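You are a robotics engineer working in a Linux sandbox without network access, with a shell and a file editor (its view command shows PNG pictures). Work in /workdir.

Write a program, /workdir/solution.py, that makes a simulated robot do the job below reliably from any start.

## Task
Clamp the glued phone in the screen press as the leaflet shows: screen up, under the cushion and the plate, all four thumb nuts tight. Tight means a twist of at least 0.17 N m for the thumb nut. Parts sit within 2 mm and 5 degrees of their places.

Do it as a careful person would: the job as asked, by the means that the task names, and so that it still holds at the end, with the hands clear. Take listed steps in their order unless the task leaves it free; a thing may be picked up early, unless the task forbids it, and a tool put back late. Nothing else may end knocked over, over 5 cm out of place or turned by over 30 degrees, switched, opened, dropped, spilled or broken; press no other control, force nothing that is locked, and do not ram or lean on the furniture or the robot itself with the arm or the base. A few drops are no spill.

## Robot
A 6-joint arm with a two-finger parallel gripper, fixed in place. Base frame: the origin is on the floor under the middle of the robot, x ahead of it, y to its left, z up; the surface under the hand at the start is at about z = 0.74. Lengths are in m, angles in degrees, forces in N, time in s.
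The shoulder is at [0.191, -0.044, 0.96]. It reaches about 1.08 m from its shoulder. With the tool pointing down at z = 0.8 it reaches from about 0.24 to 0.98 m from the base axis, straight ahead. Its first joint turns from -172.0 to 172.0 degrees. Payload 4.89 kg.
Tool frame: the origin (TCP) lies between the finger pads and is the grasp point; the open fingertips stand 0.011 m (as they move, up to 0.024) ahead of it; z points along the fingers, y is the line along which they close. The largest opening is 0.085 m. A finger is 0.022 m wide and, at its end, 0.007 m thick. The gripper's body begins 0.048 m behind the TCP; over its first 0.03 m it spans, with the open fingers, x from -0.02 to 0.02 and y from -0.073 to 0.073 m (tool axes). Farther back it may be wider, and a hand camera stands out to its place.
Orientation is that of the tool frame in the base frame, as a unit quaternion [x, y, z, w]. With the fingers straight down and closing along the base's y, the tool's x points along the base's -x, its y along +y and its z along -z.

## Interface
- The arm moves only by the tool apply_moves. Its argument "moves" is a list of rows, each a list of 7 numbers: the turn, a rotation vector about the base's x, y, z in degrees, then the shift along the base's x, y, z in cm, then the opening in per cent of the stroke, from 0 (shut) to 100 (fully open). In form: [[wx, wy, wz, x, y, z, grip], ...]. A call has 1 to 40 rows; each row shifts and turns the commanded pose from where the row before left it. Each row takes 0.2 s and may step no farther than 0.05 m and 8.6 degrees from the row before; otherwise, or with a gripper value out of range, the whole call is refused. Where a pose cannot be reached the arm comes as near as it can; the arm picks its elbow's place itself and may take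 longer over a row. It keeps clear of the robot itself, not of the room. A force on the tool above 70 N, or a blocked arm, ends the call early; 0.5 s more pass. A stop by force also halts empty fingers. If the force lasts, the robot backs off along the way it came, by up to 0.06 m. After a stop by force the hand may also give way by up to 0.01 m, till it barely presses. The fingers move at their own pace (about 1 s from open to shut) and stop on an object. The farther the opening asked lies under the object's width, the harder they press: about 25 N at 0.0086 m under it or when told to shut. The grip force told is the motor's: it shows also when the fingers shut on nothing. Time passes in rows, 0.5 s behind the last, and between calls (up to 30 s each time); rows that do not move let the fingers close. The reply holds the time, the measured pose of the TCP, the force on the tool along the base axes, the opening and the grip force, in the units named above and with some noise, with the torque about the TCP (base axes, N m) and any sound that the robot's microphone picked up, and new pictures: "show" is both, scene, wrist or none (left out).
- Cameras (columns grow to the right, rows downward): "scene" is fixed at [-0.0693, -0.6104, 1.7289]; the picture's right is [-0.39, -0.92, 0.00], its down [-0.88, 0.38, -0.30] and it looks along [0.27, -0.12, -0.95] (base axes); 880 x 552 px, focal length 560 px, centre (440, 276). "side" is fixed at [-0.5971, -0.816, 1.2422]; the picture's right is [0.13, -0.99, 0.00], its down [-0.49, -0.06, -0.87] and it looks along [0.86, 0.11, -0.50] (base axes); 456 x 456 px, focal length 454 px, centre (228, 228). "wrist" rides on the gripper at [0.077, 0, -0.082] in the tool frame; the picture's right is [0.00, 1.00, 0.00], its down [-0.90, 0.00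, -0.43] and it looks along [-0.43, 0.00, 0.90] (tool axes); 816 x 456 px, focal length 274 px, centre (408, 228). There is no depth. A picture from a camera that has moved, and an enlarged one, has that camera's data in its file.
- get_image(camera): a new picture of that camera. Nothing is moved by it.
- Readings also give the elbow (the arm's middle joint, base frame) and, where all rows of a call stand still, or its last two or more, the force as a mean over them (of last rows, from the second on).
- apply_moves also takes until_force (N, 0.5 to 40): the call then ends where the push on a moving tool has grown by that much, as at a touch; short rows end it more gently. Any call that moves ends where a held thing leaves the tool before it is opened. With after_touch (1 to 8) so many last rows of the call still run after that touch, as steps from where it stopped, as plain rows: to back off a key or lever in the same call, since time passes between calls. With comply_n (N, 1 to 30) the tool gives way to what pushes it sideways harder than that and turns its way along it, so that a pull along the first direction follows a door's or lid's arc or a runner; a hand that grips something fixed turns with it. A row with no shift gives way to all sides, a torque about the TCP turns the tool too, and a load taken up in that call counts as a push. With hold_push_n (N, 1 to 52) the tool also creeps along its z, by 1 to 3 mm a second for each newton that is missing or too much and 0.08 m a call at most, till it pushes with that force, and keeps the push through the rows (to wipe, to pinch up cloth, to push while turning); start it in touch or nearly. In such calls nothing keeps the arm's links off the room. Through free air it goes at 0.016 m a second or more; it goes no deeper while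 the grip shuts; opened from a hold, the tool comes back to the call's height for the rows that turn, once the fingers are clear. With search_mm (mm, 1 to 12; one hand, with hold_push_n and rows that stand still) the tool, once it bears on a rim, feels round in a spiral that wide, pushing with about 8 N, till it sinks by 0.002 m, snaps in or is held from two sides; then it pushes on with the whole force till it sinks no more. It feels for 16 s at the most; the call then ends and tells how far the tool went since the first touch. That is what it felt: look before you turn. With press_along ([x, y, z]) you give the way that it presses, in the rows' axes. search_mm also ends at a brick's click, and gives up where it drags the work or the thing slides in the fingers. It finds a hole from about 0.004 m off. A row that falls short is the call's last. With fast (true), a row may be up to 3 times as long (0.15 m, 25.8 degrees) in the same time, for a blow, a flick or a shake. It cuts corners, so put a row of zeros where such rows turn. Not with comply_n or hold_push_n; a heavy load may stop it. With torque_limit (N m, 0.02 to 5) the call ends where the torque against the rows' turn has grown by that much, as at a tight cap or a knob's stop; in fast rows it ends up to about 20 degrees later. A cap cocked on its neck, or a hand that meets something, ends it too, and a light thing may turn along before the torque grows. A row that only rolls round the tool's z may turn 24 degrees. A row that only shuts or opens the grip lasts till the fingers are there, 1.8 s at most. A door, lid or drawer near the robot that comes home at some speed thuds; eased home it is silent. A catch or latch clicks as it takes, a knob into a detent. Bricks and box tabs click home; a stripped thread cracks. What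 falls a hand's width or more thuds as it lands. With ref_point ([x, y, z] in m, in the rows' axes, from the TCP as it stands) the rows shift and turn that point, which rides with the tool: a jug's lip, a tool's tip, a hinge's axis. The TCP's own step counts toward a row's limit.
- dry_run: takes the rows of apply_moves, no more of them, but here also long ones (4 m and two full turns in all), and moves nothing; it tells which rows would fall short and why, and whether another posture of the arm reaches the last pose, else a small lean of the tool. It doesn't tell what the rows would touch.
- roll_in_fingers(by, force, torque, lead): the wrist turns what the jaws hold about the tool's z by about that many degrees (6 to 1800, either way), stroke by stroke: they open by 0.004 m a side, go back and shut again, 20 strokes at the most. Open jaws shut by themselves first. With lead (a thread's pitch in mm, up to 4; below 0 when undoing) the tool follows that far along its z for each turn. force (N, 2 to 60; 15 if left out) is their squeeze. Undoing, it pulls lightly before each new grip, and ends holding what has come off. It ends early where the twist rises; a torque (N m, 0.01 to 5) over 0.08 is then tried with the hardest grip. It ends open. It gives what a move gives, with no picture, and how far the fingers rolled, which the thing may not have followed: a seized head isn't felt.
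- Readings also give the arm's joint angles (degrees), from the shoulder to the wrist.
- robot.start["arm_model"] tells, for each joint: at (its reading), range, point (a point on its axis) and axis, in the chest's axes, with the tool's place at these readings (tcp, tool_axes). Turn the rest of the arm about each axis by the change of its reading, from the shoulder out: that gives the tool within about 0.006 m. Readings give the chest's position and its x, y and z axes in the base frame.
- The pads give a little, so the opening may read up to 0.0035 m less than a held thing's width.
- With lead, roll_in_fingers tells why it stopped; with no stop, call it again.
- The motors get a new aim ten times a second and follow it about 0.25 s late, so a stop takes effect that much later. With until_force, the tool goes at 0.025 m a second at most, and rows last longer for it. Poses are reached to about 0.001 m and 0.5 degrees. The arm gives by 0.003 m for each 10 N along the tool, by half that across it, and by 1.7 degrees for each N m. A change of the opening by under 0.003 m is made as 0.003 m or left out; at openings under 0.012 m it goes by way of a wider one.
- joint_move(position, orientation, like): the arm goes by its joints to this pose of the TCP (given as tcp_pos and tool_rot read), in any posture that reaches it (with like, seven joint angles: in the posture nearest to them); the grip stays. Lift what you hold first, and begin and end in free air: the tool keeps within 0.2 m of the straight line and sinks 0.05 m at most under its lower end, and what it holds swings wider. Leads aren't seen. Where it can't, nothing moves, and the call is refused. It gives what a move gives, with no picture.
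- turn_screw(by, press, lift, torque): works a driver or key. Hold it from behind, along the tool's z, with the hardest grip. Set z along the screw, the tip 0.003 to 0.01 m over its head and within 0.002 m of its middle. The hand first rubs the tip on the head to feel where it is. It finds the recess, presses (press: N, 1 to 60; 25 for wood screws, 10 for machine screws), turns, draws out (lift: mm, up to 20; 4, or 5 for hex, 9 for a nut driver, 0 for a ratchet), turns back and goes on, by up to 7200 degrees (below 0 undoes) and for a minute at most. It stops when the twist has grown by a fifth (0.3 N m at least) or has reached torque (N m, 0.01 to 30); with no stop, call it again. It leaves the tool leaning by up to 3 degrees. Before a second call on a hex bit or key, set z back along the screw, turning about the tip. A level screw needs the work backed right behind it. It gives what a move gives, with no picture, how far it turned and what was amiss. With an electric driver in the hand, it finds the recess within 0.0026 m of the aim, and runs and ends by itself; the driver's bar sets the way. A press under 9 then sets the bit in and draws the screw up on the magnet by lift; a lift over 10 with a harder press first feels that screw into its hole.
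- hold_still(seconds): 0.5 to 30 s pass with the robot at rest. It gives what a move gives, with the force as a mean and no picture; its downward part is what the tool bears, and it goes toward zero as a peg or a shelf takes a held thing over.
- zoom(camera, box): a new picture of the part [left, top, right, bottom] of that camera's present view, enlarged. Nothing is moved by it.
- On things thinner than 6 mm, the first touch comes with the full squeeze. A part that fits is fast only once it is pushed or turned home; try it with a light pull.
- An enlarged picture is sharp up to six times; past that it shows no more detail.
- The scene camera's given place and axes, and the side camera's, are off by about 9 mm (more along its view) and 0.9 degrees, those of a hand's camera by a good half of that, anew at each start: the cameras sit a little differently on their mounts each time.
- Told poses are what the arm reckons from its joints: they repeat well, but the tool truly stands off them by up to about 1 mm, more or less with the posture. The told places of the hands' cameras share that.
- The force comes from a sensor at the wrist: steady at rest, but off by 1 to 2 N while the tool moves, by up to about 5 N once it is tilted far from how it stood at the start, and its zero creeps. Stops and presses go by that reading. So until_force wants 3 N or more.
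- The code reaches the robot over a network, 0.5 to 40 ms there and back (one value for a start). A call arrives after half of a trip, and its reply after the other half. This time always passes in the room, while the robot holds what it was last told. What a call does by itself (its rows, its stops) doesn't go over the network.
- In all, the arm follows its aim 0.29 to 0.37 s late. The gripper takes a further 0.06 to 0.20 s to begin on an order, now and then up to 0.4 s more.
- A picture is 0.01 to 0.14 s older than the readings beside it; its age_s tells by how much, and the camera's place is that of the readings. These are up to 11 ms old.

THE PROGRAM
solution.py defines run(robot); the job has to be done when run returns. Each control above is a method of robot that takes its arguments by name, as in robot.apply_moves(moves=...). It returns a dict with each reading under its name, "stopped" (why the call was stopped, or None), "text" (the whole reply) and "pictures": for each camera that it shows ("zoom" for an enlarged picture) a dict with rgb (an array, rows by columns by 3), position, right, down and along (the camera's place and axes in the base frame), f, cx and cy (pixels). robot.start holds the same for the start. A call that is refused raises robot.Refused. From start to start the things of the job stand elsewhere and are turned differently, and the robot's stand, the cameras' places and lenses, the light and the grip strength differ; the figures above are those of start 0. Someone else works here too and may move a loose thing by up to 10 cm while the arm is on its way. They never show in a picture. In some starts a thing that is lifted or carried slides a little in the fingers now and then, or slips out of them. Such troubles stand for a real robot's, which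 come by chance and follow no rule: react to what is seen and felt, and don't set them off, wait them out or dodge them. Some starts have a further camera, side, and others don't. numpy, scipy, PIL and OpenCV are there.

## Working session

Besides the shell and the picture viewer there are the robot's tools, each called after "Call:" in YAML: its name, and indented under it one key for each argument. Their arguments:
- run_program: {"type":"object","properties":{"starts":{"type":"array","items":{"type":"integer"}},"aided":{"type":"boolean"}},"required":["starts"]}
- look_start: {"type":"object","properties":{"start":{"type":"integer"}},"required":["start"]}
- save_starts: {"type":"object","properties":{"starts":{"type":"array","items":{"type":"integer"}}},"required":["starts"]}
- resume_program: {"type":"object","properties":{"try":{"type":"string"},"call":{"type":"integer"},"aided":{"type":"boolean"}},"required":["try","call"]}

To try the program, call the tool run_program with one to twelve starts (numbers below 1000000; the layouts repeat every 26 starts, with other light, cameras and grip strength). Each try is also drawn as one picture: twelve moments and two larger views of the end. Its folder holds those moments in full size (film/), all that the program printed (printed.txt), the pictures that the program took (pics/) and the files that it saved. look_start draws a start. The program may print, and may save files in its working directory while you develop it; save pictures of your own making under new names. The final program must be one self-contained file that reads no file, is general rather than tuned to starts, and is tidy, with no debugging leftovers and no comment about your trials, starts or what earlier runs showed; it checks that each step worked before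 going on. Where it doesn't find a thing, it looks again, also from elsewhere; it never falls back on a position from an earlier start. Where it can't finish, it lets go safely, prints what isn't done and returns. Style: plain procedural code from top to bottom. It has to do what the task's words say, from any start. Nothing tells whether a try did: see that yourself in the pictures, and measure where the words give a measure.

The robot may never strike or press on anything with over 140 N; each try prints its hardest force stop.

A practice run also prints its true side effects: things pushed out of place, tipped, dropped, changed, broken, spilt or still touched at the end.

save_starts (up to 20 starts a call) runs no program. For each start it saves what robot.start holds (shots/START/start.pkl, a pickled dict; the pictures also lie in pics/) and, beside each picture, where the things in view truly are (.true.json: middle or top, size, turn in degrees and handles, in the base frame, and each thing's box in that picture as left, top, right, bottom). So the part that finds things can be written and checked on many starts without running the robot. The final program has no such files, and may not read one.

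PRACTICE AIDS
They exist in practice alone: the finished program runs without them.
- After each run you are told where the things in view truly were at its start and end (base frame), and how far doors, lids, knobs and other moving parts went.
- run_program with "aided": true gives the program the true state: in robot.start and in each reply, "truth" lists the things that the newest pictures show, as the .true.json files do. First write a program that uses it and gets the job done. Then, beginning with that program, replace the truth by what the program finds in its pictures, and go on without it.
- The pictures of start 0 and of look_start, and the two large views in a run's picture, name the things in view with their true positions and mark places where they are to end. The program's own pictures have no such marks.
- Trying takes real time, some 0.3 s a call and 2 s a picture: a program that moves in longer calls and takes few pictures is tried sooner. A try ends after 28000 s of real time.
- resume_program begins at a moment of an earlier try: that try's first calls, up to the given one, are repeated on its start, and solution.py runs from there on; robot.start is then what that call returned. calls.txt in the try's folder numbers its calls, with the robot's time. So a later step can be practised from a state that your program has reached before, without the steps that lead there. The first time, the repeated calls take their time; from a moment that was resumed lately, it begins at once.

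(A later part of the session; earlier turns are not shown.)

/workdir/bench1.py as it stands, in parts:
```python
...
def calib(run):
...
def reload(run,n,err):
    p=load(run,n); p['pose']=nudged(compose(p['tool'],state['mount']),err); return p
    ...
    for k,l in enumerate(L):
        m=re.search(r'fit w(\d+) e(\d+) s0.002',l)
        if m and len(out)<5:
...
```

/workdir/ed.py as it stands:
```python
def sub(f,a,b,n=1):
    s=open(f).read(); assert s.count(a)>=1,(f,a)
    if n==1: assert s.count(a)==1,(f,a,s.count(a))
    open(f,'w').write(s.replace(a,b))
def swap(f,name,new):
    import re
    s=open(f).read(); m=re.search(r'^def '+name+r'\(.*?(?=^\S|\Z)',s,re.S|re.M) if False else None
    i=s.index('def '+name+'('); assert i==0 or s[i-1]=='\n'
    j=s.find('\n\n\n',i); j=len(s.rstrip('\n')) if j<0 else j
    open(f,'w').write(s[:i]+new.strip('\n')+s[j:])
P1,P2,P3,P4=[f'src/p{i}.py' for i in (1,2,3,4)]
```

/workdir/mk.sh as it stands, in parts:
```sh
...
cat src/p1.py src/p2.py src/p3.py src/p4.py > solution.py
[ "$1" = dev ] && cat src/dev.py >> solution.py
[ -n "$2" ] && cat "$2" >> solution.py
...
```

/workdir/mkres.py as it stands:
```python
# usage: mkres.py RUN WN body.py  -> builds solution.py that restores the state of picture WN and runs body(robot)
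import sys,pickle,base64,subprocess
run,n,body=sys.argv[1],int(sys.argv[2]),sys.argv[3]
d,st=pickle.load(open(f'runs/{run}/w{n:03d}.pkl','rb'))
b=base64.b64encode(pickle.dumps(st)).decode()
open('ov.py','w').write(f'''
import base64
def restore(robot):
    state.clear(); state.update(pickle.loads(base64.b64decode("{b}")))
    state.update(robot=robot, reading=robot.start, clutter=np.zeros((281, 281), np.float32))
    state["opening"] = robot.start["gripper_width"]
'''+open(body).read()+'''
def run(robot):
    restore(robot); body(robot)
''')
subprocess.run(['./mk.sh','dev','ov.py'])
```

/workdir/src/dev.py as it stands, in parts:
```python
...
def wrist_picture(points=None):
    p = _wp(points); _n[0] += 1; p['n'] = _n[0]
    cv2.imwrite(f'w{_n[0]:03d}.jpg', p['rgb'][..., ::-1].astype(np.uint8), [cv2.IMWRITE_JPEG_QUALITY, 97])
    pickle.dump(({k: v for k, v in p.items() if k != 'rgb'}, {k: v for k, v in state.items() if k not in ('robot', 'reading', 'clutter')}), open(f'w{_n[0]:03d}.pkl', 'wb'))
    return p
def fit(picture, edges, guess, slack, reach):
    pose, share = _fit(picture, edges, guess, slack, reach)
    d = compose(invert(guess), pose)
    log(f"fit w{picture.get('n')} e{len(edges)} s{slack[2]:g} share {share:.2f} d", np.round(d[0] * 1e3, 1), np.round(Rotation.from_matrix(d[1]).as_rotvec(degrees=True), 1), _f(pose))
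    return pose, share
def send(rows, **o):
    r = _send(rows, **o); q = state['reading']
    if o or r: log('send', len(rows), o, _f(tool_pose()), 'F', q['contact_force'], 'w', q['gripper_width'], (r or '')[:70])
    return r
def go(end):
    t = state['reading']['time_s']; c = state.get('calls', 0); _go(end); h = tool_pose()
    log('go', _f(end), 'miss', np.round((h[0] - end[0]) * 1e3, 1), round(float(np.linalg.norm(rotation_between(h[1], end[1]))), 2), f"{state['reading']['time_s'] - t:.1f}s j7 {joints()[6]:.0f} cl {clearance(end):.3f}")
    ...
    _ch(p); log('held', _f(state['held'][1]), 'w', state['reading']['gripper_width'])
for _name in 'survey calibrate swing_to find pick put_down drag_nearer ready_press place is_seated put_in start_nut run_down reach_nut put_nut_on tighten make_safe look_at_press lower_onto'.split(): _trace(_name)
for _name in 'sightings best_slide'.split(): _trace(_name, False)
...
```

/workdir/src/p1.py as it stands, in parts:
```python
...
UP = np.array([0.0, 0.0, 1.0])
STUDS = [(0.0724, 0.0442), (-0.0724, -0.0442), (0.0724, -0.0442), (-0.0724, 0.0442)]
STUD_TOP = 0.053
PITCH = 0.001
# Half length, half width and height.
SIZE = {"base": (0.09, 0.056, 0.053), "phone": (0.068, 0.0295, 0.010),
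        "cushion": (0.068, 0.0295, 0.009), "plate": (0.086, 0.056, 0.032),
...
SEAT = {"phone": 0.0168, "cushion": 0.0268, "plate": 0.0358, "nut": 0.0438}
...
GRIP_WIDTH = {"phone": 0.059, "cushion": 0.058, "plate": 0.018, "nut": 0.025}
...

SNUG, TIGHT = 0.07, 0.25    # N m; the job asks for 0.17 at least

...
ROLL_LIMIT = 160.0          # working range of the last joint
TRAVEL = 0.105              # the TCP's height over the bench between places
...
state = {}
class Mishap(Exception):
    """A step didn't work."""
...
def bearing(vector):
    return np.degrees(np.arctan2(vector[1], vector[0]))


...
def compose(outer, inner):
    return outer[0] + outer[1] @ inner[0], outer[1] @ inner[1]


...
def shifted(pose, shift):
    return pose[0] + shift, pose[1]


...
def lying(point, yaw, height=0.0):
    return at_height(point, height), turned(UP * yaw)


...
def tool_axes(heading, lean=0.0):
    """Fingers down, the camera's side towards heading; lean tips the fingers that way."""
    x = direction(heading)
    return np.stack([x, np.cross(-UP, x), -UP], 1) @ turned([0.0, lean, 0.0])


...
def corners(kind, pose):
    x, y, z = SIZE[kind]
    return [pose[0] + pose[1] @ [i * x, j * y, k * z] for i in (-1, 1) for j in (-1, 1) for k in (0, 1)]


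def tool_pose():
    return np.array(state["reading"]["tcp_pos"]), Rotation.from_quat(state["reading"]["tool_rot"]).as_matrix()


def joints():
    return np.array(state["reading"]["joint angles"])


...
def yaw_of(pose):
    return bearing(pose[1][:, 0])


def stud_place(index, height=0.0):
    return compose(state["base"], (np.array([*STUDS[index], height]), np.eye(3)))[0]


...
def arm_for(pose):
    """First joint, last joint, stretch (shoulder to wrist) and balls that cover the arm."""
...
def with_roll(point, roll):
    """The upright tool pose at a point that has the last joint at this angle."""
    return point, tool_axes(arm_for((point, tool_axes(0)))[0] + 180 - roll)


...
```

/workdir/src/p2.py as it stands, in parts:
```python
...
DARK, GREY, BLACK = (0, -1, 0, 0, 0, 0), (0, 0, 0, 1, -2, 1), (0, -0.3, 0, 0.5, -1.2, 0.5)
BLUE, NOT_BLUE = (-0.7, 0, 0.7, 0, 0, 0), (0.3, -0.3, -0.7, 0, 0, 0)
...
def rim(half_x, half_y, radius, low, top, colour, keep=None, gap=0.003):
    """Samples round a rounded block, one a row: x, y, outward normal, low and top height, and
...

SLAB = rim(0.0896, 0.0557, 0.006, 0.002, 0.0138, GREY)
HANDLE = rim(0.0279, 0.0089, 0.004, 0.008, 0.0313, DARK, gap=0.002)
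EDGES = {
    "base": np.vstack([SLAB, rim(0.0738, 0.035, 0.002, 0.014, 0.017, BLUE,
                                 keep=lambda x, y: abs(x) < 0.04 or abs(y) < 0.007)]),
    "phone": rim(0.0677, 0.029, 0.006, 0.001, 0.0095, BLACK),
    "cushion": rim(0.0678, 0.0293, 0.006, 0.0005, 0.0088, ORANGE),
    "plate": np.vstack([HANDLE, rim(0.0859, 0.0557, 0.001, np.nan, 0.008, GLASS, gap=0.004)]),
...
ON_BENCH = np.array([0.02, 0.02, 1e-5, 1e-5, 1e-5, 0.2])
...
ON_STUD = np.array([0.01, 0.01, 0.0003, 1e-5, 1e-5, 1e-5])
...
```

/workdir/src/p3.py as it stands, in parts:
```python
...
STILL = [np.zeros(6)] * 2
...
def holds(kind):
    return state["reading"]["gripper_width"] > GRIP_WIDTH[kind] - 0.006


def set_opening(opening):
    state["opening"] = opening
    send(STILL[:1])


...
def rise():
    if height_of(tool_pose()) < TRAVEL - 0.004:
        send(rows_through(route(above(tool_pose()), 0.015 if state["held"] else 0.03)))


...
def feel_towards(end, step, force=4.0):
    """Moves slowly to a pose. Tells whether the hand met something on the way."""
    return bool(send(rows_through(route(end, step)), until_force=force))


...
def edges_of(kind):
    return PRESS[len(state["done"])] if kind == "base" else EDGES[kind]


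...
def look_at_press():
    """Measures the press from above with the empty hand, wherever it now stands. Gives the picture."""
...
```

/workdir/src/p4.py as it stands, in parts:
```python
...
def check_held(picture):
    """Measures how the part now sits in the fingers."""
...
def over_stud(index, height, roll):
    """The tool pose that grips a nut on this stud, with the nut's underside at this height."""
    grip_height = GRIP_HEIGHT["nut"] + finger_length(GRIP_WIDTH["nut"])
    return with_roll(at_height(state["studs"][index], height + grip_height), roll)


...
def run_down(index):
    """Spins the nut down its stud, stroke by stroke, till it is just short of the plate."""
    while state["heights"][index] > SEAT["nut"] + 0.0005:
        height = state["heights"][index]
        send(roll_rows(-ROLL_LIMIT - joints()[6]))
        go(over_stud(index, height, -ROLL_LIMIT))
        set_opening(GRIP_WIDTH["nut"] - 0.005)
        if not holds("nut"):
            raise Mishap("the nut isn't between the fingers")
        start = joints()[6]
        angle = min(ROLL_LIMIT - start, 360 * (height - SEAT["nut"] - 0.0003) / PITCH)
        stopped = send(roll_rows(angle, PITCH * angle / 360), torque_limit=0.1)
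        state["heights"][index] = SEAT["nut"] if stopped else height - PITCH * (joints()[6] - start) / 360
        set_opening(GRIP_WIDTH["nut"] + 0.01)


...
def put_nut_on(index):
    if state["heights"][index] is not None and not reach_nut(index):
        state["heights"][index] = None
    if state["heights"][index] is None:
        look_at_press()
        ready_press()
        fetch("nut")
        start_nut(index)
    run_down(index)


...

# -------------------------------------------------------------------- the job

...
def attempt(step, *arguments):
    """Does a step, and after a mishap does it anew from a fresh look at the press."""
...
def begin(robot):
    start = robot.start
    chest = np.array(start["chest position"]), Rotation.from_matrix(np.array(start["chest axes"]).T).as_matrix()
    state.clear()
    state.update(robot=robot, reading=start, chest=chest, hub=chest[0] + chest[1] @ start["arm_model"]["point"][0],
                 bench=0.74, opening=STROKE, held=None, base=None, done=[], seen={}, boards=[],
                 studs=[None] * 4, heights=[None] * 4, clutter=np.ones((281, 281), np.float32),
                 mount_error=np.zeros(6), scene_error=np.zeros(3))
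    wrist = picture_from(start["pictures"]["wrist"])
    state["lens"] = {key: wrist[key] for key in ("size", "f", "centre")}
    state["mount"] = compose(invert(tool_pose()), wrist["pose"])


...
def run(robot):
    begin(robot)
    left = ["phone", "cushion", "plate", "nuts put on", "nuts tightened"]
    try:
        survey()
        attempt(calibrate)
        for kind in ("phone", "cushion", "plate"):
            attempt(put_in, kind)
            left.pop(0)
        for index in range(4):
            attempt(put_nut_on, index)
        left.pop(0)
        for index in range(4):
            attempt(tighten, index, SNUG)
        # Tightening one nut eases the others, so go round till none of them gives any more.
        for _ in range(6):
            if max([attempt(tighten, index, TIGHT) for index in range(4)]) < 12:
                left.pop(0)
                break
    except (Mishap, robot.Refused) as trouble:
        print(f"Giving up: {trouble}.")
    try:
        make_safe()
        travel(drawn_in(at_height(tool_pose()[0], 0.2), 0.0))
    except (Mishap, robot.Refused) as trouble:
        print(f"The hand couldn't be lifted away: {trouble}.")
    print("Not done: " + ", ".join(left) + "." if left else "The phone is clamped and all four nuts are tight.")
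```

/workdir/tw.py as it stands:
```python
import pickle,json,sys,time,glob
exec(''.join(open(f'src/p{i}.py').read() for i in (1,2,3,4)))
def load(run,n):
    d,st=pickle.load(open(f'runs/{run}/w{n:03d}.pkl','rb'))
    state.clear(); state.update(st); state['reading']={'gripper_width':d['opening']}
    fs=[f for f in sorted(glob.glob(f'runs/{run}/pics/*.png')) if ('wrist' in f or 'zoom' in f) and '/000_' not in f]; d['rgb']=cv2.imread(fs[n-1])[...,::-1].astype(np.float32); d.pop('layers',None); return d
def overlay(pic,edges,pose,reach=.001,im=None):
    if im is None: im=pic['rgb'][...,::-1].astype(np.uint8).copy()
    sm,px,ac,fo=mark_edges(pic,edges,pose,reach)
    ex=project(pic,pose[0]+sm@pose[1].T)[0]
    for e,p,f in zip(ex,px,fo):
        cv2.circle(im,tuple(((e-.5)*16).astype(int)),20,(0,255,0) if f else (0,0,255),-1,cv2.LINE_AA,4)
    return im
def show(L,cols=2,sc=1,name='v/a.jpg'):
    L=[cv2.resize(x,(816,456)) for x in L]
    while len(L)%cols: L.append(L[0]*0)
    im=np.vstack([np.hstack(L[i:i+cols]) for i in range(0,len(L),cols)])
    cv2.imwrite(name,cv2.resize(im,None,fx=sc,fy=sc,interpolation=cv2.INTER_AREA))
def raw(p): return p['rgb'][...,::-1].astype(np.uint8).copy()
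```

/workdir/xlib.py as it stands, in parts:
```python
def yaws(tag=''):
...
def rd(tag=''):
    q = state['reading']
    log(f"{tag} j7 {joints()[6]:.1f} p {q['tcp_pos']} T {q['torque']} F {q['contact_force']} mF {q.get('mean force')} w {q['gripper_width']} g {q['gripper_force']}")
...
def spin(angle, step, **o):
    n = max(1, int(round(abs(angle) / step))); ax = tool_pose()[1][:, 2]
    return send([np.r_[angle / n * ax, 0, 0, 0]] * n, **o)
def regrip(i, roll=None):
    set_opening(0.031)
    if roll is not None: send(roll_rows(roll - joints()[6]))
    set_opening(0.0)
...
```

```bash
cd /workdir
python3 - <<'EOF'
exec(open('ed.py').read())
swap(P4,'roll_rows','''
def roll_rows(angle, step=23.5, lead=0.0):
    """Rows that only roll the tool about its own axis, and follow a thread down it."""
    count = int(abs(angle) / step) + 1
    axis = tool_pose()[1][:, 2]
    return [np.r_[axis, axis * lead / 360] * angle / count] * count
''')
sub(P4,'send(roll_rows(angle, PITCH * angle / 360), torque_limit=0.1)','send(roll_rows(angle, lead=PITCH), torque_limit=0.1)')
swap(P4,'reach_nut','''
def reach_nut(index, roll):
    """Brings the open fingers round the nut on this stud. Tells whether there is one."""
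    for again in (False, True):
        if again:
            look_at_press()
        rise()
        state["opening"] = GRIP_WIDTH["nut"] + 0.014
        go(with_roll(stud_place(index, TRAVEL), roll))
        guess = lying(stud_place(index), 0.0, state["heights"][index])
        nut, share = fit(wrist_picture(corners("nut", guess)), EDGES["nut"], guess, ON_STUD, 0.004)
        if share > 0.5:
            state["studs"][index] = nut[0]
            tool = over_stud(index, state["heights"][index], roll)
            go(shifted(tool, 0.02 * UP))
            if feel_towards(tool, 0.003):
                raise Mishap("the fingers met something beside a nut")
            return True
    return False
''')
sub(P4,'not reach_nut(index):\n        state["heights"][index] = None','not reach_nut(index, -ROLL_LIMIT):\n        state["heights"][index] = None')
swap(P4,'tighten','''
def twist(index, torque, angle, step):
    """Turns a nut, by the angle at most, till the twist on it has risen to the torque.
    Gives how far the fingers rolled till then, or infinity if the twist stayed lower."""
    if not reach_nut(index, np.clip(joints()[6], -ROLL_LIMIT, ROLL_LIMIT - angle)):
        raise Mishap("a nut isn't on its stud")
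    unloaded = state["reading"]["torque"][2]
    set_opening(0.0)
    if not holds("nut"):
        raise Mishap("the nut isn't between the fingers")
    start, growth = joints()[6], torque - (state["reading"]["torque"][2] - unloaded)
    stopped = send(roll_rows(angle, step, PITCH), torque_limit=max(growth, 0.05))
    rolled = joints()[6] - start
    set_opening(GRIP_WIDTH["nut"] + 0.01)
    return rolled if "torque" in (stopped or "") else np.inf


def snug(index):
    """Turns a nut till it bears on the plate."""
    if all(twist(index, SNUG, 2 * ROLL_LIMIT, 12) == np.inf for _ in range(3)):
        raise Mishap("a nut turns without coming to bear")
    state["heights"][index] = SEAT["nut"]


def turn_further(index, angle):
    """Turns a nut on by an angle while the fingertips press the plate down on both sides of it.
    That eases the nut, so it gets tighter than the pads' friction alone could make it."""
    place = stud_place(index, TRAVEL)
    corner = yaw_of(state["base"]) + bearing(np.sign(STUDS[index]))
    roll = (arm_for((place, tool_axes(corner + angle / 2)))[1] + 120) % 180 - 120
    if not reach_nut(index, roll):
        raise Mishap("a nut isn't on its stud")
    set_opening(GRIP_WIDTH["nut"] + 0.005)
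    if not feel_towards(shifted(tool_pose(), -0.008 * UP), 0.001):
        raise Mishap("the fingertips didn't meet the plate")
    set_opening(0.0)
    send(STILL * 2 + roll_rows(angle, 5), hold_push_n=6)
    set_opening(GRIP_WIDTH["nut"] + 0.01)


def is_tight(index):
    return any(twist(index, TIGHT, 12, 2) < 6 for _ in range(2))


def tighten_nuts():
    """Goes round crosswise. Turning one nut eases the others, so the last round only tests them."""
    for index in range(4):
        attempt(snug, index)
    for index in [*range(4)] * 2:
        attempt(twist, index, TIGHT, 90, 6)
    loose = range(4)
    for angle in (40, 25, 25, 25, 25):
        for index in loose:
            attempt(turn_further, index, angle)
        loose = [index for index in range(4) if not attempt(is_tight, index)]
        if not loose:
            return
    raise Mishap("a nut doesn't hold its twist")
''')
s=open(P4).read()
i=s.index('        for index in range(4):\n            attempt(tighten'); j=s.index('    except (Mishap, robot.Refused) as trouble:\n        print(f"Giving')
s=s[:i]+'        tighten_nuts()\n        left.pop(0)\n'+s[j:]
open(P4,'w').write(s)
sub(P1,'SNUG, TIGHT = 0.07, 0.25 ','SNUG, TIGHT = 0.07, 0.18 ')
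sub('src/dev.py','put_nut_on tighten ','put_nut_on twist snug turn_further is_tight ')
EOF
cat xlib.py > x6.py; cat >> x6.py <<'EOF'
for _nm in ('twist', 'turn_further'):
    def _mk(fn, nm):
        def w(*a):
            r = fn(*a); yaws(f"{nm} {a} -> {r if r is None else round(r, 1)}".ljust(40)); return r
        return w
    globals()[_nm] = _mk(globals()[_nm], _nm)
def body(robot):
    yaws('start')
    tighten_nuts()
    for i in range(4):
        reach_nut(i, -90); set_opening(0.0); spin(92, 23); rd(); set_opening(0.036); yaws(f'slip {i}')
    for i in range(4):
        reach_nut(i, 90); set_opening(0.0); spin(-92, 23); rd(); set_opening(0.036); yaws(f'back {i}')
EOF
python3 mkres.py 010_start4 45 x6.py
```

```text
1500 solution.py
```

Call:
resume_program:
  try: "010_start4"
  call: 305
  aided: true

```text
start 4: the program ran to its end; ended at 1409 s after 522 calls; force stops 0; side effects: none; picture: runs/016_start4/film.png
truly, at the start (base frame, m): press base middle [0.683, 0.057, 0.767], turned -142.0 degrees; glued phone middle [0.83, 0.263, 0.745], turned -105.0 degrees; press cushion middle [1.004, -0.04, 0.744], turned 175.0 degrees; press plate middle [0.59, 0.271, 0.756], turned -149.0 degrees; thumb nut middle [0.717, 0.562, 0.747], turned 152.0 degrees; thumb nut middle [0.884, 0.127, 0.747], turned 96.0 degrees; thumb nut middle [0.709, 0.391, 0.747], turned 174.0 degrees; thumb nut middle [0.919, 0.026, 0.747], turned -132.0 degrees
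truly, at the end (base frame, m): press base middle [0.678, 0.06, 0.767], turned -143.0 degrees; glued phone middle [0.678, 0.06, 0.762], turned -143.0 degrees; press cushion middle [0.679, 0.06, 0.771], turned -143.0 degrees; press plate middle [0.678, 0.061, 0.792], turned -143.0 degrees; thumb nut middle [0.647, -0.018, 0.791], turned -89.0 degrees; thumb nut middle [0.594, 0.052, 0.791], turned 157.0 degrees; thumb nut middle [0.762, 0.068, 0.791], turned 24.0 degrees; thumb nut middle [0.71, 0.139, 0.791], turned -123.0 degrees; new keypad middle [0.437, 0.451, 0.757], turned -45.0 degrees
```

```bash
cd /workdir; cut -c1-220 runs/016_start4/log.txt | grep "YAW\|hold_push\|j7.* T \|!!"
```

```text
  733.6  YAW start  -37   27   93 -124  base [0.683, 0.057] -142.0
  748.0    YAW twist (0, 0.07, 320.0, 12) -> 1.5         -36   27   93 -124  base [0.683, 0.057] -142.0
  758.5    YAW twist (1, 0.07, 320.0, 12) -> 28.5        -36    0   93 -124  base [0.683, 0.057] -142.0
  768.6    YAW twist (2, 0.07, 320.0, 12) -> 5.4         -36    0   88 -124  base [0.683, 0.057] -142.0
  778.7    YAW twist (3, 0.07, 320.0, 12) -> 4.5         -36    0   88 -136  base [0.683, 0.057] -142.0
  789.0  YAW twist (0, 0.18, 90, 6) -> 9.9             -47    0   88 -136  base [0.683, 0.057] -142.0
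  800.9  YAW twist (1, 0.18, 90, 6) -> 31.6            -47  -34   88 -136  base [0.683, 0.057] -142.0
  812.5  YAW twist (2, 0.18, 90, 6) -> 38.0            -47  -34   58 -136  base [0.683, 0.057] -142.0
  824.1  YAW twist (3, 0.18, 90, 6) -> 22.2            -47  -34   58 -146  base [0.683, 0.057] -142.0
  834.2  YAW twist (0, 0.18, 90, 6) -> 4.5             -51  -34   58 -146  base [0.683, 0.057] -142.0
  845.0  YAW twist (1, 0.18, 90, 6) -> 2.8             -51  -38   58 -146  base [0.683, 0.057] -142.0
  855.0  YAW twist (2, 0.18, 90, 6) -> 5.1             -51  -38   55 -146  base [0.683, 0.057] -142.0
  865.0  YAW twist (3, 0.18, 90, 6) -> 2.5             -51  -38   55 -148  base [0.683, 0.057] -142.0
  880.5    send 13 {'hold_push_n': 6} (0.7115,0.1347,0.8084 y-117.1 t0.2) F [-6.3, -0.6, 6.0] w 0.0248 
  882.2  YAW turn_further (0, 40) -> None              -90  -38   56 -148  base [0.683, 0.057] -142.0
  897.2    send 13 {'hold_push_n': 6} (0.6523,-0.0222,0.8081 y-117.1 t0.0) F [-3.7, -1.9, 5.6] w 0.0245 
  899.0  YAW turn_further (1, 40) -> None              -89  -76   57 -147  base [0.683, 0.057] -142.0
  914.0    send 13 {'hold_push_n': 6} (0.7652,0.0669,0.8080 y152.9 t0.3) F [0.7, 2.1, 6.8] w 0.0241 
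  915.6  YAW turn_further (2, 40) -> None              -83  -69   17 -144  base [0.683, 0.057] -142.0
  930.2    send 13 {'hold_push_n': 6} (0.5985,0.0475,0.8080 y153.2 t0.3) F [1.3, -2.5, 4.9] w 0.0248 
  931.9  YAW turn_further (3, 40) -> None              -78  -64   22  177  base [0.683, 0.057] -142.0
  941.9    YAW twist (0, 0.18, 12, 2) -> 0.3             -78  -64   22  177  base [0.682, 0.057] -142.0
  954.1    YAW twist (1, 0.18, 12, 2) -> inf             -78  -69   22  177  base [0.682, 0.057] -142.0
  965.4    YAW twist (1, 0.18, 12, 2) -> inf             -78  -72   22  177  base [0.682, 0.057] -142.0
  976.7    YAW twist (2, 0.18, 12, 2) -> 7.5             -78  -72   21  177  base [0.682, 0.057] -142.0
  986.3    YAW twist (2, 0.18, 12, 2) -> 0.7             -78  -71   21  177  base [0.682, 0.057] -142.0
  997.9    YAW twist (3, 0.18, 12, 2) -> inf             -78  -71   21  177  base [0.682, 0.057] -142.0
 1009.2    YAW twist (3, 0.18, 12, 2) -> 7.4             -77  -71   21  177  base [0.682, 0.057] -142.0
 1027.1    send 10 {'hold_push_n': 6} (0.6515,-0.0223,0.8081 y-110.0 t0.0) F [-4.5, -2.1, 7.1] w 0.0241 
 1028.6  YAW turn_further (1, 25) -> None              -76  -96   22  177  base [0.682, 0.057] -142.0
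 1043.6    send 10 {'hold_push_n': 6} (0.5973,0.0483,0.8080 y160.4 t0.1) F [-1.0, 0.0, 5.8] w 0.0248 
 1045.3  YAW turn_further (3, 25) -> None              -76  -96   22  153  base [0.682, 0.057] -142.0
 1057.6    YAW twist (0, 0.18, 12, 2) -> inf             -76  -95   22  153  base [0.682, 0.058] -142.0
 1068.3    YAW twist (0, 0.18, 12, 2) -> 10.0            -77  -95   22  153  base [0.681, 0.058] -142.0
 1079.4    YAW twist (1, 0.18, 12, 2) -> 3.4             -77  -96   22  153  base [0.681, 0.058] -142.0
 1090.4    YAW twist (2, 0.18, 12, 2) -> inf             -77  -96   22  153  base [0.681, 0.058] -142.0
 1099.7    YAW twist (2, 0.18, 12, 2) -> 0.6             -77  -96   22  153  base [0.681, 0.058] -142.0
 1111.5    YAW twist (3, 0.18, 12, 2) -> inf             -77  -96   22  153  base [0.681, 0.058] -142.0
 1122.2    YAW twist (3, 0.18, 12, 2) -> 5.4             -77  -96   22  152  base [0.681, 0.058] -143.0
 1139.8    send 10 {'hold_push_n': 6} (0.7107,0.1361,0.8081 y-109.7 t0.1) F [-3.0, -0.6, 7.7] w 0.0245 
 1141.5  YAW turn_further (0, 25) -> None              -99  -95   22  153  base [0.681, 0.058] -143.0
 1153.7    YAW twist (0, 0.18, 12, 2) -> inf            -100  -95   22  153  base [0.681, 0.059] -142.0
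 1164.9    YAW twist (0, 0.18, 12, 2) -> inf            -100  -95   23  154  base [0.681, 0.059] -142.0
 1174.8    YAW twist (1, 0.18, 12, 2) -> 0.6            -100  -95   22  154  base [0.681, 0.059] -142.0
 1185.8    YAW twist (2, 0.18, 12, 2) -> 6.3            -100  -95   21  154  base [0.681, 0.059] -142.0
 1195.7    YAW twist (2, 0.18, 12, 2) -> 1.1            -100  -95   20  154  base [0.681, 0.059] -142.0
 1207.3    YAW twist (3, 0.18, 12, 2) -> inf            -100  -95   20  154  base [0.68, 0.059] -143.0
 1217.7    YAW twist (3, 0.18, 12, 2) -> 0.8            -100  -95   20  154  base [0.68, 0.059] -143.0
 1233.0    send 10 {'hold_push_n': 6} (0.7107,0.1370,0.8081 y-109.5 t0.1) F [-6.3, 1.5, 7.3] w 0.0241 
 1235.1  YAW turn_further (0, 25) -> None             -124  -94   21  155  base [0.68, 0.059] -143.0
 1244.6    YAW twist (0, 0.18, 12, 2) -> 1.9            -124  -94   21  155  base [0.68, 0.059] -143.0
 1255.8    YAW twist (1, 0.18, 12, 2) -> inf            -124  -94   21  155  base [0.68, 0.059] -143.0
 1265.4    YAW twist (1, 0.18, 12, 2) -> 1.9            -124  -94   21  155  base [0.679, 0.059] -143.0
 1277.0    YAW twist (2, 0.18, 12, 2) -> inf            -124  -94   21  155  base [0.68, 0.059] -143.0
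 1287.0    YAW twist (2, 0.18, 12, 2) -> 2.7            -124  -94   20  155  base [0.679, 0.059] -143.0
 1298.2    YAW twist (3, 0.18, 12, 2) -> inf            -124  -94   20  155  base [0.679, 0.059] -143.0
 1308.3    YAW twist (3, 0.18, 12, 2) -> 0.6            -124  -94   20  155  base [0.679, 0.06] -143.0
 1318.7   j7 2.0 p [0.711, 0.1378, 0.8118] T [-0.11, 0.03, 0.11] F [-2.0, 2.2, 2.3] mF None w 0.0248 g 21.5
 1320.4  YAW slip 0 -124  -93   20  156  base [0.679, 0.06] -143.0
 1331.1   j7 1.9 p [0.648, -0.0188, 0.8115] T [-0.03, -0.02, 0.05] F [-2.6, 0.9, 7.1] mF None w 0.0245 g 22.0
 1332.8  YAW slip 1 -124  -94   20  156  base [0.679, 0.06] -143.0
 1344.0   j7 1.5 p [0.7629, 0.0671, 0.8118] T [0.03, 0.0, 0.16] F [0.2, 2.6, 1.5] mF None w 0.0248 g 21.8
 1345.8  YAW slip 2 -124  -94   19  156  base [0.679, 0.06] -144.0
 1356.7   j7 1.9 p [0.5944, 0.0523, 0.8112] T [0.0, 0.17, 0.07] F [-5.0, 3.6, 10.0] mF None w 0.0245 g 21.8
 1358.4  YAW slip 3 -124  -94   19  153  base [0.679, 0.06] -144.0
 1368.9   j7 -2.0 p [0.71, 0.1383, 0.8118] T [-0.09, -0.05, -0.01] F [1.6, -3.1, 0.4] mF None w 0.0248 g 21.4
 1370.2  YAW back 0 -123  -93   20  153  base [0.678, 0.06] -143.0
 1381.6   j7 -2.2 p [0.6476, -0.0187, 0.8116] T [-0.01, -0.01, -0.11] F [0.9, -2.4, 0.5] mF None w 0.0245 g 21.9
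 1382.7  YAW back 1 -123  -89   20  154  base [0.678, 0.06] -143.0
 1393.4   j7 -2.2 p [0.7618, 0.0682, 0.812] T [-0.14, 0.09, -0.09] F [-2.0, -2.8, 4.7] mF None w 0.0248 g 21.5
 1394.5  YAW back 2 -123  -89   24  154  base [0.678, 0.06] -143.0
 1406.9   j7 -1.8 p [0.5943, 0.0523, 0.8101] T [0.01, 0.02, -0.15] F [-1.5, -4.5, 0.8] mF None w 0.0241 g 22.1
 1409.3  YAW back 3 -123  -89   24  157  base [0.678, 0.06] -143.0
```

```bash
cd /workdir
python3 - <<'EOF'
exec(open('ed.py').read())
swap(P4,'twist','''
def reach_flats(index, roll):
    """Like reach_nut, at about this roll, but with the pads facing flats of the nut's rim, where they hold best."""
    if not reach_nut(index, roll + (state["rolls"][index] - roll + FLAT / 2) % FLAT - FLAT / 2):
        raise Mishap("a nut isn't on its stud")


def release_nut(index):
    state["rolls"][index] = joints()[6]
    set_opening(GRIP_WIDTH["nut"] + 0.01)


def twist(index, torque, angle, step):
    """Turns a nut, by the angle at most, till the twist on it has risen to the torque.
    Gives how far the fingers rolled till then, or infinity if the twist stayed lower."""
    reach_flats(index, np.clip(joints()[6], FLAT / 2 - ROLL_LIMIT, ROLL_LIMIT - FLAT / 2 - angle))
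    unloaded = state["reading"]["torque"][2]
    set_opening(0.0)
    if not holds("nut"):
        raise Mishap("the nut isn't between the fingers")
    start, growth = joints()[6], torque - (state["reading"]["torque"][2] - unloaded)
    stopped = send(roll_rows(angle, step, PITCH), torque_limit=max(growth, 0.05))
    release_nut(index)
    return state["rolls"][index] - start if "torque" in (stopped or "") else np.inf
''')
sub(P4,'twist(index, SNUG, 2 * ROLL_LIMIT, 12) == np.inf for _ in range(3)','twist(index, SNUG, 2 * ROLL_LIMIT - FLAT, 12) == np.inf for _ in range(4)')
swap(P4,'turn_further','''
def turn_further(index):
    """Turns a nut on by one flat while the fingertips press the plate down on both sides of it.
    That eases the nut, so it gets tighter than the pads' friction alone could make it."""
    corner = yaw_of(state["base"]) + bearing(np.sign(STUDS[index]))
    roll = arm_for((stud_place(index, TRAVEL), tool_axes(corner + FLAT / 2)))[1]
    reach_flats(index, (roll + 110) % 180 - 110)
    set_opening(GRIP_WIDTH["nut"] + 0.005)
    if not feel_towards(shifted(tool_pose(), -0.008 * UP), 0.001):
        raise Mishap("the fingertips didn't meet the plate")
    set_opening(0.0)
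    send(STILL * 2 + roll_rows(FLAT, 5), hold_push_n=6)
    release_nut(index)
''')
s=open(P4).read()
i=s.index('def is_tight('); j=s.index('# -------------------------------------------------------------------- the job')
s=s[:i]+'''def tighten_nuts():
    """Goes round crosswise, as turning one nut eases the others. The last round measures the twist they hold."""
    for index in range(4):
        attempt(snug, index)
    for index in [*range(4)] * 2:
        attempt(twist, index, TIGHT, 3 * FLAT, 6)
    giving = [*range(4)] * 2
    for _ in range(4):
        for index in giving:
            attempt(turn_further, index)
        turns = [attempt(twist, index, TIGHT, 2.3 * FLAT, 2) for index in range(4)]
        giving = [index for index in range(4) if turns[index] > 8]
        if not giving:
            break
    if max(turns) == np.inf:
        raise Mishap("the twist on a nut stays too low")


'''+s[j:]
open(P4,'w').write(s)
sub(P4,'''/ 360
        set_opening(GRIP_WIDTH["nut"] + 0.01)


def reach_nut''','''/ 360
        release_nut(index)


def reach_nut''')
sub(P4,'studs=[None] * 4, heights=[None] * 4, clutter=np.ones((281, 281), np.float32),\n                 mount_error','studs=[None] * 4, heights=[None] * 4, rolls=[0.0] * 4,\n                 clutter=np.ones((281, 281), np.float32), mount_error')
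sub(P1,'PITCH = 0.001\n','PITCH = 0.001\nFLAT = 30.0                 # a nut\'s rim has twelve flats\n')
sub('src/dev.py',' is_tight ',' ')
# slab model
sub(P2,'SLAB = rim(0.0896, 0.0557, 0.006, 0.002, 0.0138, GREY)','SLAB = rim(0.0897, 0.0557, 0.006, 0.0113, 0.0131, GREY)')
sub(P2,'rim(0.0738, 0.035, 0.002, 0.014, 0.017, BLUE,','rim(0.0741, 0.0351, 0.002, 0.016, 0.017, BLUE,')
EOF
sed -i 's/state.update(robot=robot, reading=robot.start, /state.setdefault("rolls", [0.0] * 4); state.update(robot=robot, reading=robot.start, /' mkres.py
time python3 bench1.py 008_start6 010_start{0,1,2,4,8,10,11,12,15,18,21} 2>&1 | cut -c1-260
```

```text
008_start6 [0.97, 0.91, 0.97, 0.94] [-0.86  3.33 -4.3  -2.46  2.33  1.56] [ 0.4358 -0.475   0.7404] 137.35 [0.15 0.17 0.1  0.14]
      old  [-0.75  2.81 -4.07 -4.27  1.52  4.93] bench 0.74038 (0.4358,-0.4749,0.7404 y137.2 t0.0)
       ph [ 0.5  0.5 20. ] y-0.1 B0.99 [ 0.6 -0.6] | cu [-0.8  0.4 20.7] y-0.5 B0.70 [-0.4  1.3] | pl [-0.7  0.5 36.3] y0.1 B0.80 [-1.8  0.5] | nu [-0.9  0.5 27.2] y0.0 | nu [ 0.4  0.5 29.3] y-0.0
010_start0 [0.98, 0.92, 0.95, 0.96] [  2.46  -0.59   0.88 -12.04   1.79  -5.45] [ 0.2357 -0.7702  0.7397] 127.08 [0.09 0.1  0.08 0.09]
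      old  [  2.53  -1.18   1.08 -14.07   0.42   2.15] bench 0.73969 (0.2357,-0.7701,0.7397 y126.6 t0.0)
       ph [ 0.4 -0.4 21.8] y-0.2 B0.96 [ 0.6 -0.4] | cu [ 0.5 -0.4 21.6] y0.4 B0.95 [ 0.7 -0.4] | pl [-0.4 -0.5 36.1] y0.3 B0.55 [-1.7  0.1] | nu [-0.7 -0.3 29.3] y-0.0 | nu [-0.9 -0.3 28.8] y0.0
010_start1 [0.97, 0.99, 0.98, 0.98] [ 0.32  3.59  6.99 -5.07 -4.69  2.38] [ 0.1096 -0.6904  0.7426] 64.77 [0.15 0.09 0.09 0.14]
      old  [-0.71  3.62  7.63 -4.8  -0.64  4.23] bench 0.74257 (0.1094,-0.6906,0.7426 y64.8 t0.0)
       ph [-0.1  0.3 21.1] y0.1 B0.98 [0.1 1. ] | cu [ 0.5  0.3 19.3] y0.3 B0.95 [0.3 0.7] | pl [-0.6  0.4 36.7] y0.2 B0.54 [-0.5  1.5] | nu [-1.1  0.3 28.6] y0.0 | nu [-0.5  0.4 27.6] y0.0
010_start2 [0.97, 0.97, 0.92, 0.96] [ -2.18  -0.84   4.55 -10.27   7.52   0.65] [ 0.6076 -0.4009  0.7403] -1.32 [0.11 0.07 0.12 0.09]
      old  [ -1.13  -1.36   4.57 -11.93   2.17   4.98] bench 0.74028 (0.6075,-0.4009,0.7403 y-1.6 t0.0)
       ph [ 0.1  0.2 21.4] y-0.4 B0.92 [-0.4  0.2] | cu [-0.4  0.2 20.7] y-0.2 B0.93 [-0.4  0.5] | pl [ 0.   0.1 34.8] y-0.2 B0.59 [ 0.4 -1.3] | nu [-1.8  0.3 28.1] y0.0 | nu [-1.3  0.2 28.5] y0.0
010_start4 [0.97, 0.94, 0.93, 0.97] [ 1.69 -3.62  4.96  1.1   3.39 -8.04] [0.6829 0.0574 0.7406] 37.87 [0.15 0.09 0.07 0.06]
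      old  [ 2.56 -4.45  5.1  -2.02 -0.98 -4.14] bench 0.74062 (0.6827,0.0574,0.7406 y37.6 t0.0)
       ph [-0.2 -0.2 20.4] y-0.1 B0.73 [ 0.1 -0.2] | cu [-0.5 -0.2 21. ] y-0.3 B0.93 [-0.4  0.1] | pl [-0.7 -0.4 35.6] y-0.2 B0.52 [ 0.8 -1.1] | nu [-0.6 -0.2 28.6] y-0.0 | nu [-1.6 -0.3 26.8] y-0.0
010_start8 [0.97, 0.89, 0.97, 0.95] [ 1.95 -0.48  1.25  1.5   3.37 -0.2 ] [ 0.3454 -0.7383  0.7407] 121.62 [0.15 0.12 0.09 0.14]
      old  [ 1.73 -1.29  1.41 -1.76  3.95  4.68] bench 0.74074 (0.3454,-0.7382,0.7407 y121.3 t0.0)
       ph [-0.4  0.6 21.5] y-0.2 B0.86 [0.2 0. ] | cu [-0.1  0.6 21.4] y0.1 B0.74 [-0.1 -0.1] | pl [-0.4  0.6 34.3] y-0.3 B0.54 [0.9 0.6] | pl [ 0.2  0.6 38.6] y-0.0 B0.53 [1.  0.6] | pl [-0.1  0.6 35.8] y-0.3 B0.53 [-0.8 -0.5]
010_start10 [0.97, 0.94, 0.91, 0.96] [ 3.280e+00 -5.920e+00 -9.070e+00 -4.520e+00 -1.000e-02 -1.383e+01] [ 0.8172 -0.0097  0.74  ] -4.06 [0.09 0.12 0.11 0.08]
      old  [  2.72  -5.87  -8.62  -4.2    1.93 -13.17] bench 0.73998 (0.8174,-0.0098,0.7400 y-4.1 t0.0)
       ph [-1.1 -0.2 21.1] y0.0 B0.91 [-0.8  0.2] | cu [-0.4 -0.1 20.8] y-0.1 B0.80 [-2.  -1.4] | cu [ 0.6 -0.2 21.7] y0.1 B0.88 [-2.6 -1. ] | cu [ 1.  -0.2 21.5] y-0.1 B0.90 [-2.4 -0.9] | cu [ 1.2 -0.2 21.2] y-0.1 B0.80 [-2.6 -1.4]
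010_start11 [0.93, 0.93, 0.95, 0.95] [  5.36  -3.3   -0.31 -13.98 -15.73   0.68] [0.7671 0.1341 0.7405] 24.91 [0.15 0.15 0.14 0.09]
      old  [  4.7   -4.04  -0.42 -16.65 -12.92   0.04] bench 0.74049 (0.7674,0.1343,0.7405 y24.9 t0.0)
       ph [-0.3 -0.1 21.8] y0.1 B0.89 [-0.6 -0.4]
010_start12 [0.97, 0.98, 0.97] [ 8.7  -1.74  0.41 -5.62 -2.59 -5.39] [ 0.5367 -0.2528  0.74  ] 98.49 [0.12 0.07 0.1 ]
      old 
       
010_start15 [0.97, 0.97, 0.97, 0.98] [ 0.05  0.3  11.17  0.46 -1.79 10.61] [0.4675 0.3897 0.7402] 2.59 [0.11 0.04 0.06 0.07]
      old  [-0.27  0.38 11.33  0.95 -0.76 11.3 ] bench 0.74018 (0.4675,0.3898,0.7402 y2.6 t0.0)
       ph [ 0.4 -0.5 21.5] y-0.0 B0.94 [-0.2  0.2] | cu [ 1.  -0.5 20.1] y0.1 B0.92 [-0.8  0.3] | pl [ 0.1 -0.7 35.7] y-0.1 B0.55 [ 0.4 -1.9] | pl [ 0.5 -0.4 34.2] y-0.1 B0.58 [-0.8  0.5] | nu [ 0.1 -0.5 27.4] y-0.0
010_start18 [0.98, 0.92, 0.97, 0.95] [-1.57 -0.73 -6.43 -0.03 -8.64  0.51] [0.4869 0.4938 0.7405] 71.78 [0.09 0.08 0.05 0.05]
      old  [ -1.25  -1.65  -6.09  -3.59 -10.54   5.09] bench 0.74052 (0.4869,0.4938,0.7405 y71.5 t0.0)
       ph [-0.1 -0.  20.9] y-0.1 B0.97 [-0.3  0.2] | cu [-0.6 -0.1 21.4] y0.2 B0.91 [-0.   0.4] | cu [-0.3 -0.  20.6] y-0.4 B0.94 [-0.7  0.4] | cu [-0.9 -0.  20.8] y-0.0 B0.94 [-0.8  0.6] | cu [ 0.2 -0.  21.8] y-0.4 B0.93 [-1.8  0.5]
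010_start21 [0.97, 0.95, 0.99, 0.93] [-4.31  2.97  4.59  3.82  0.25 -2.88] [ 0.5735 -0.7435  0.7399] 52.15 [0.07 0.18 0.09 0.09]
      old  [-4.35  2.22  4.79  0.76 -0.01 -0.14] bench 0.73986 (0.5735,-0.7436,0.7399 y52.0 t0.0)
       ph [-0.7 -0.2 21.5] y-0.1 B0.97 [ 29.6 125.2] | cu [-0.7 -0.2 21.9] y-0.1 B0.95 [ 29.6 124.8] | pl [-0.3 -0.2 35.8] y0.1 B0.57 [ 30.4 124.3] | nu [-1.9 -0.2 29.1] y0.0 | nu [-1.2 -0.2 28.7] y-0.0
real	1m13.421s
user	0m44.290s
sys	0m1.138s
```

```bash
cd /workdir && cat > t12.py <<'EOF'
exec(open('bench1.py').read().split("V=1")[0]); V=0
ims=[]
for run in ('010_start8','010_start15','010_start4','010_start1'):
    L,err,base=calib(run)
    n=[int(m[1]) for m in (re.search(r'fit w(\d+) e(\d+) s0.002',l) for l in L) if m and int(m[2])==len(EDGES['plate'])][0]
    p=reload(run,n,err); kind,g=state['held']; check_held(p); p['held']=kind,compose(p['tool'],state['held'][1])
    b,sh=fit(p,edges_of('base'),state['base'],ON_BENCH,.005)
    im=overlay(p,edges_of('base'),b); im=overlay(p,EDGES['plate'],p['held'][1],im=im); ims.append(im); print(run,n,sh)
show(ims)
EOF
python3 t12.py
```

```text
010_start8 [0.97, 0.89, 0.97, 0.95] [ 1.95 -0.48  1.25  1.5   3.37 -0.2 ] [ 0.3454 -0.7383  0.7407] 121.62 [0.15 0.12 0.09 0.14]
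010_start8 28 0.5421052631578948
010_start15 [0.97, 0.97, 0.97, 0.98] [ 0.05  0.3  11.17  0.46 -1.79 10.61] [0.4675 0.3897 0.7402] 2.59 [0.11 0.04 0.06 0.07]
010_start15 19 0.5543478260869565
010_start4 [0.97, 0.94, 0.93, 0.97] [ 1.69 -3.62  4.96  1.1   3.39 -8.04] [0.6829 0.0574 0.7406] 37.87 [0.15 0.09 0.07 0.06]
010_start4 18 0.5159574468085106
010_start1 [0.97, 0.99, 0.98, 0.98] [ 0.32  3.59  6.99 -5.07 -4.69  2.38] [ 0.1096 -0.6904  0.7426] 64.77 [0.15 0.09 0.09 0.14]
010_start1 18 0.5355191256830601
```

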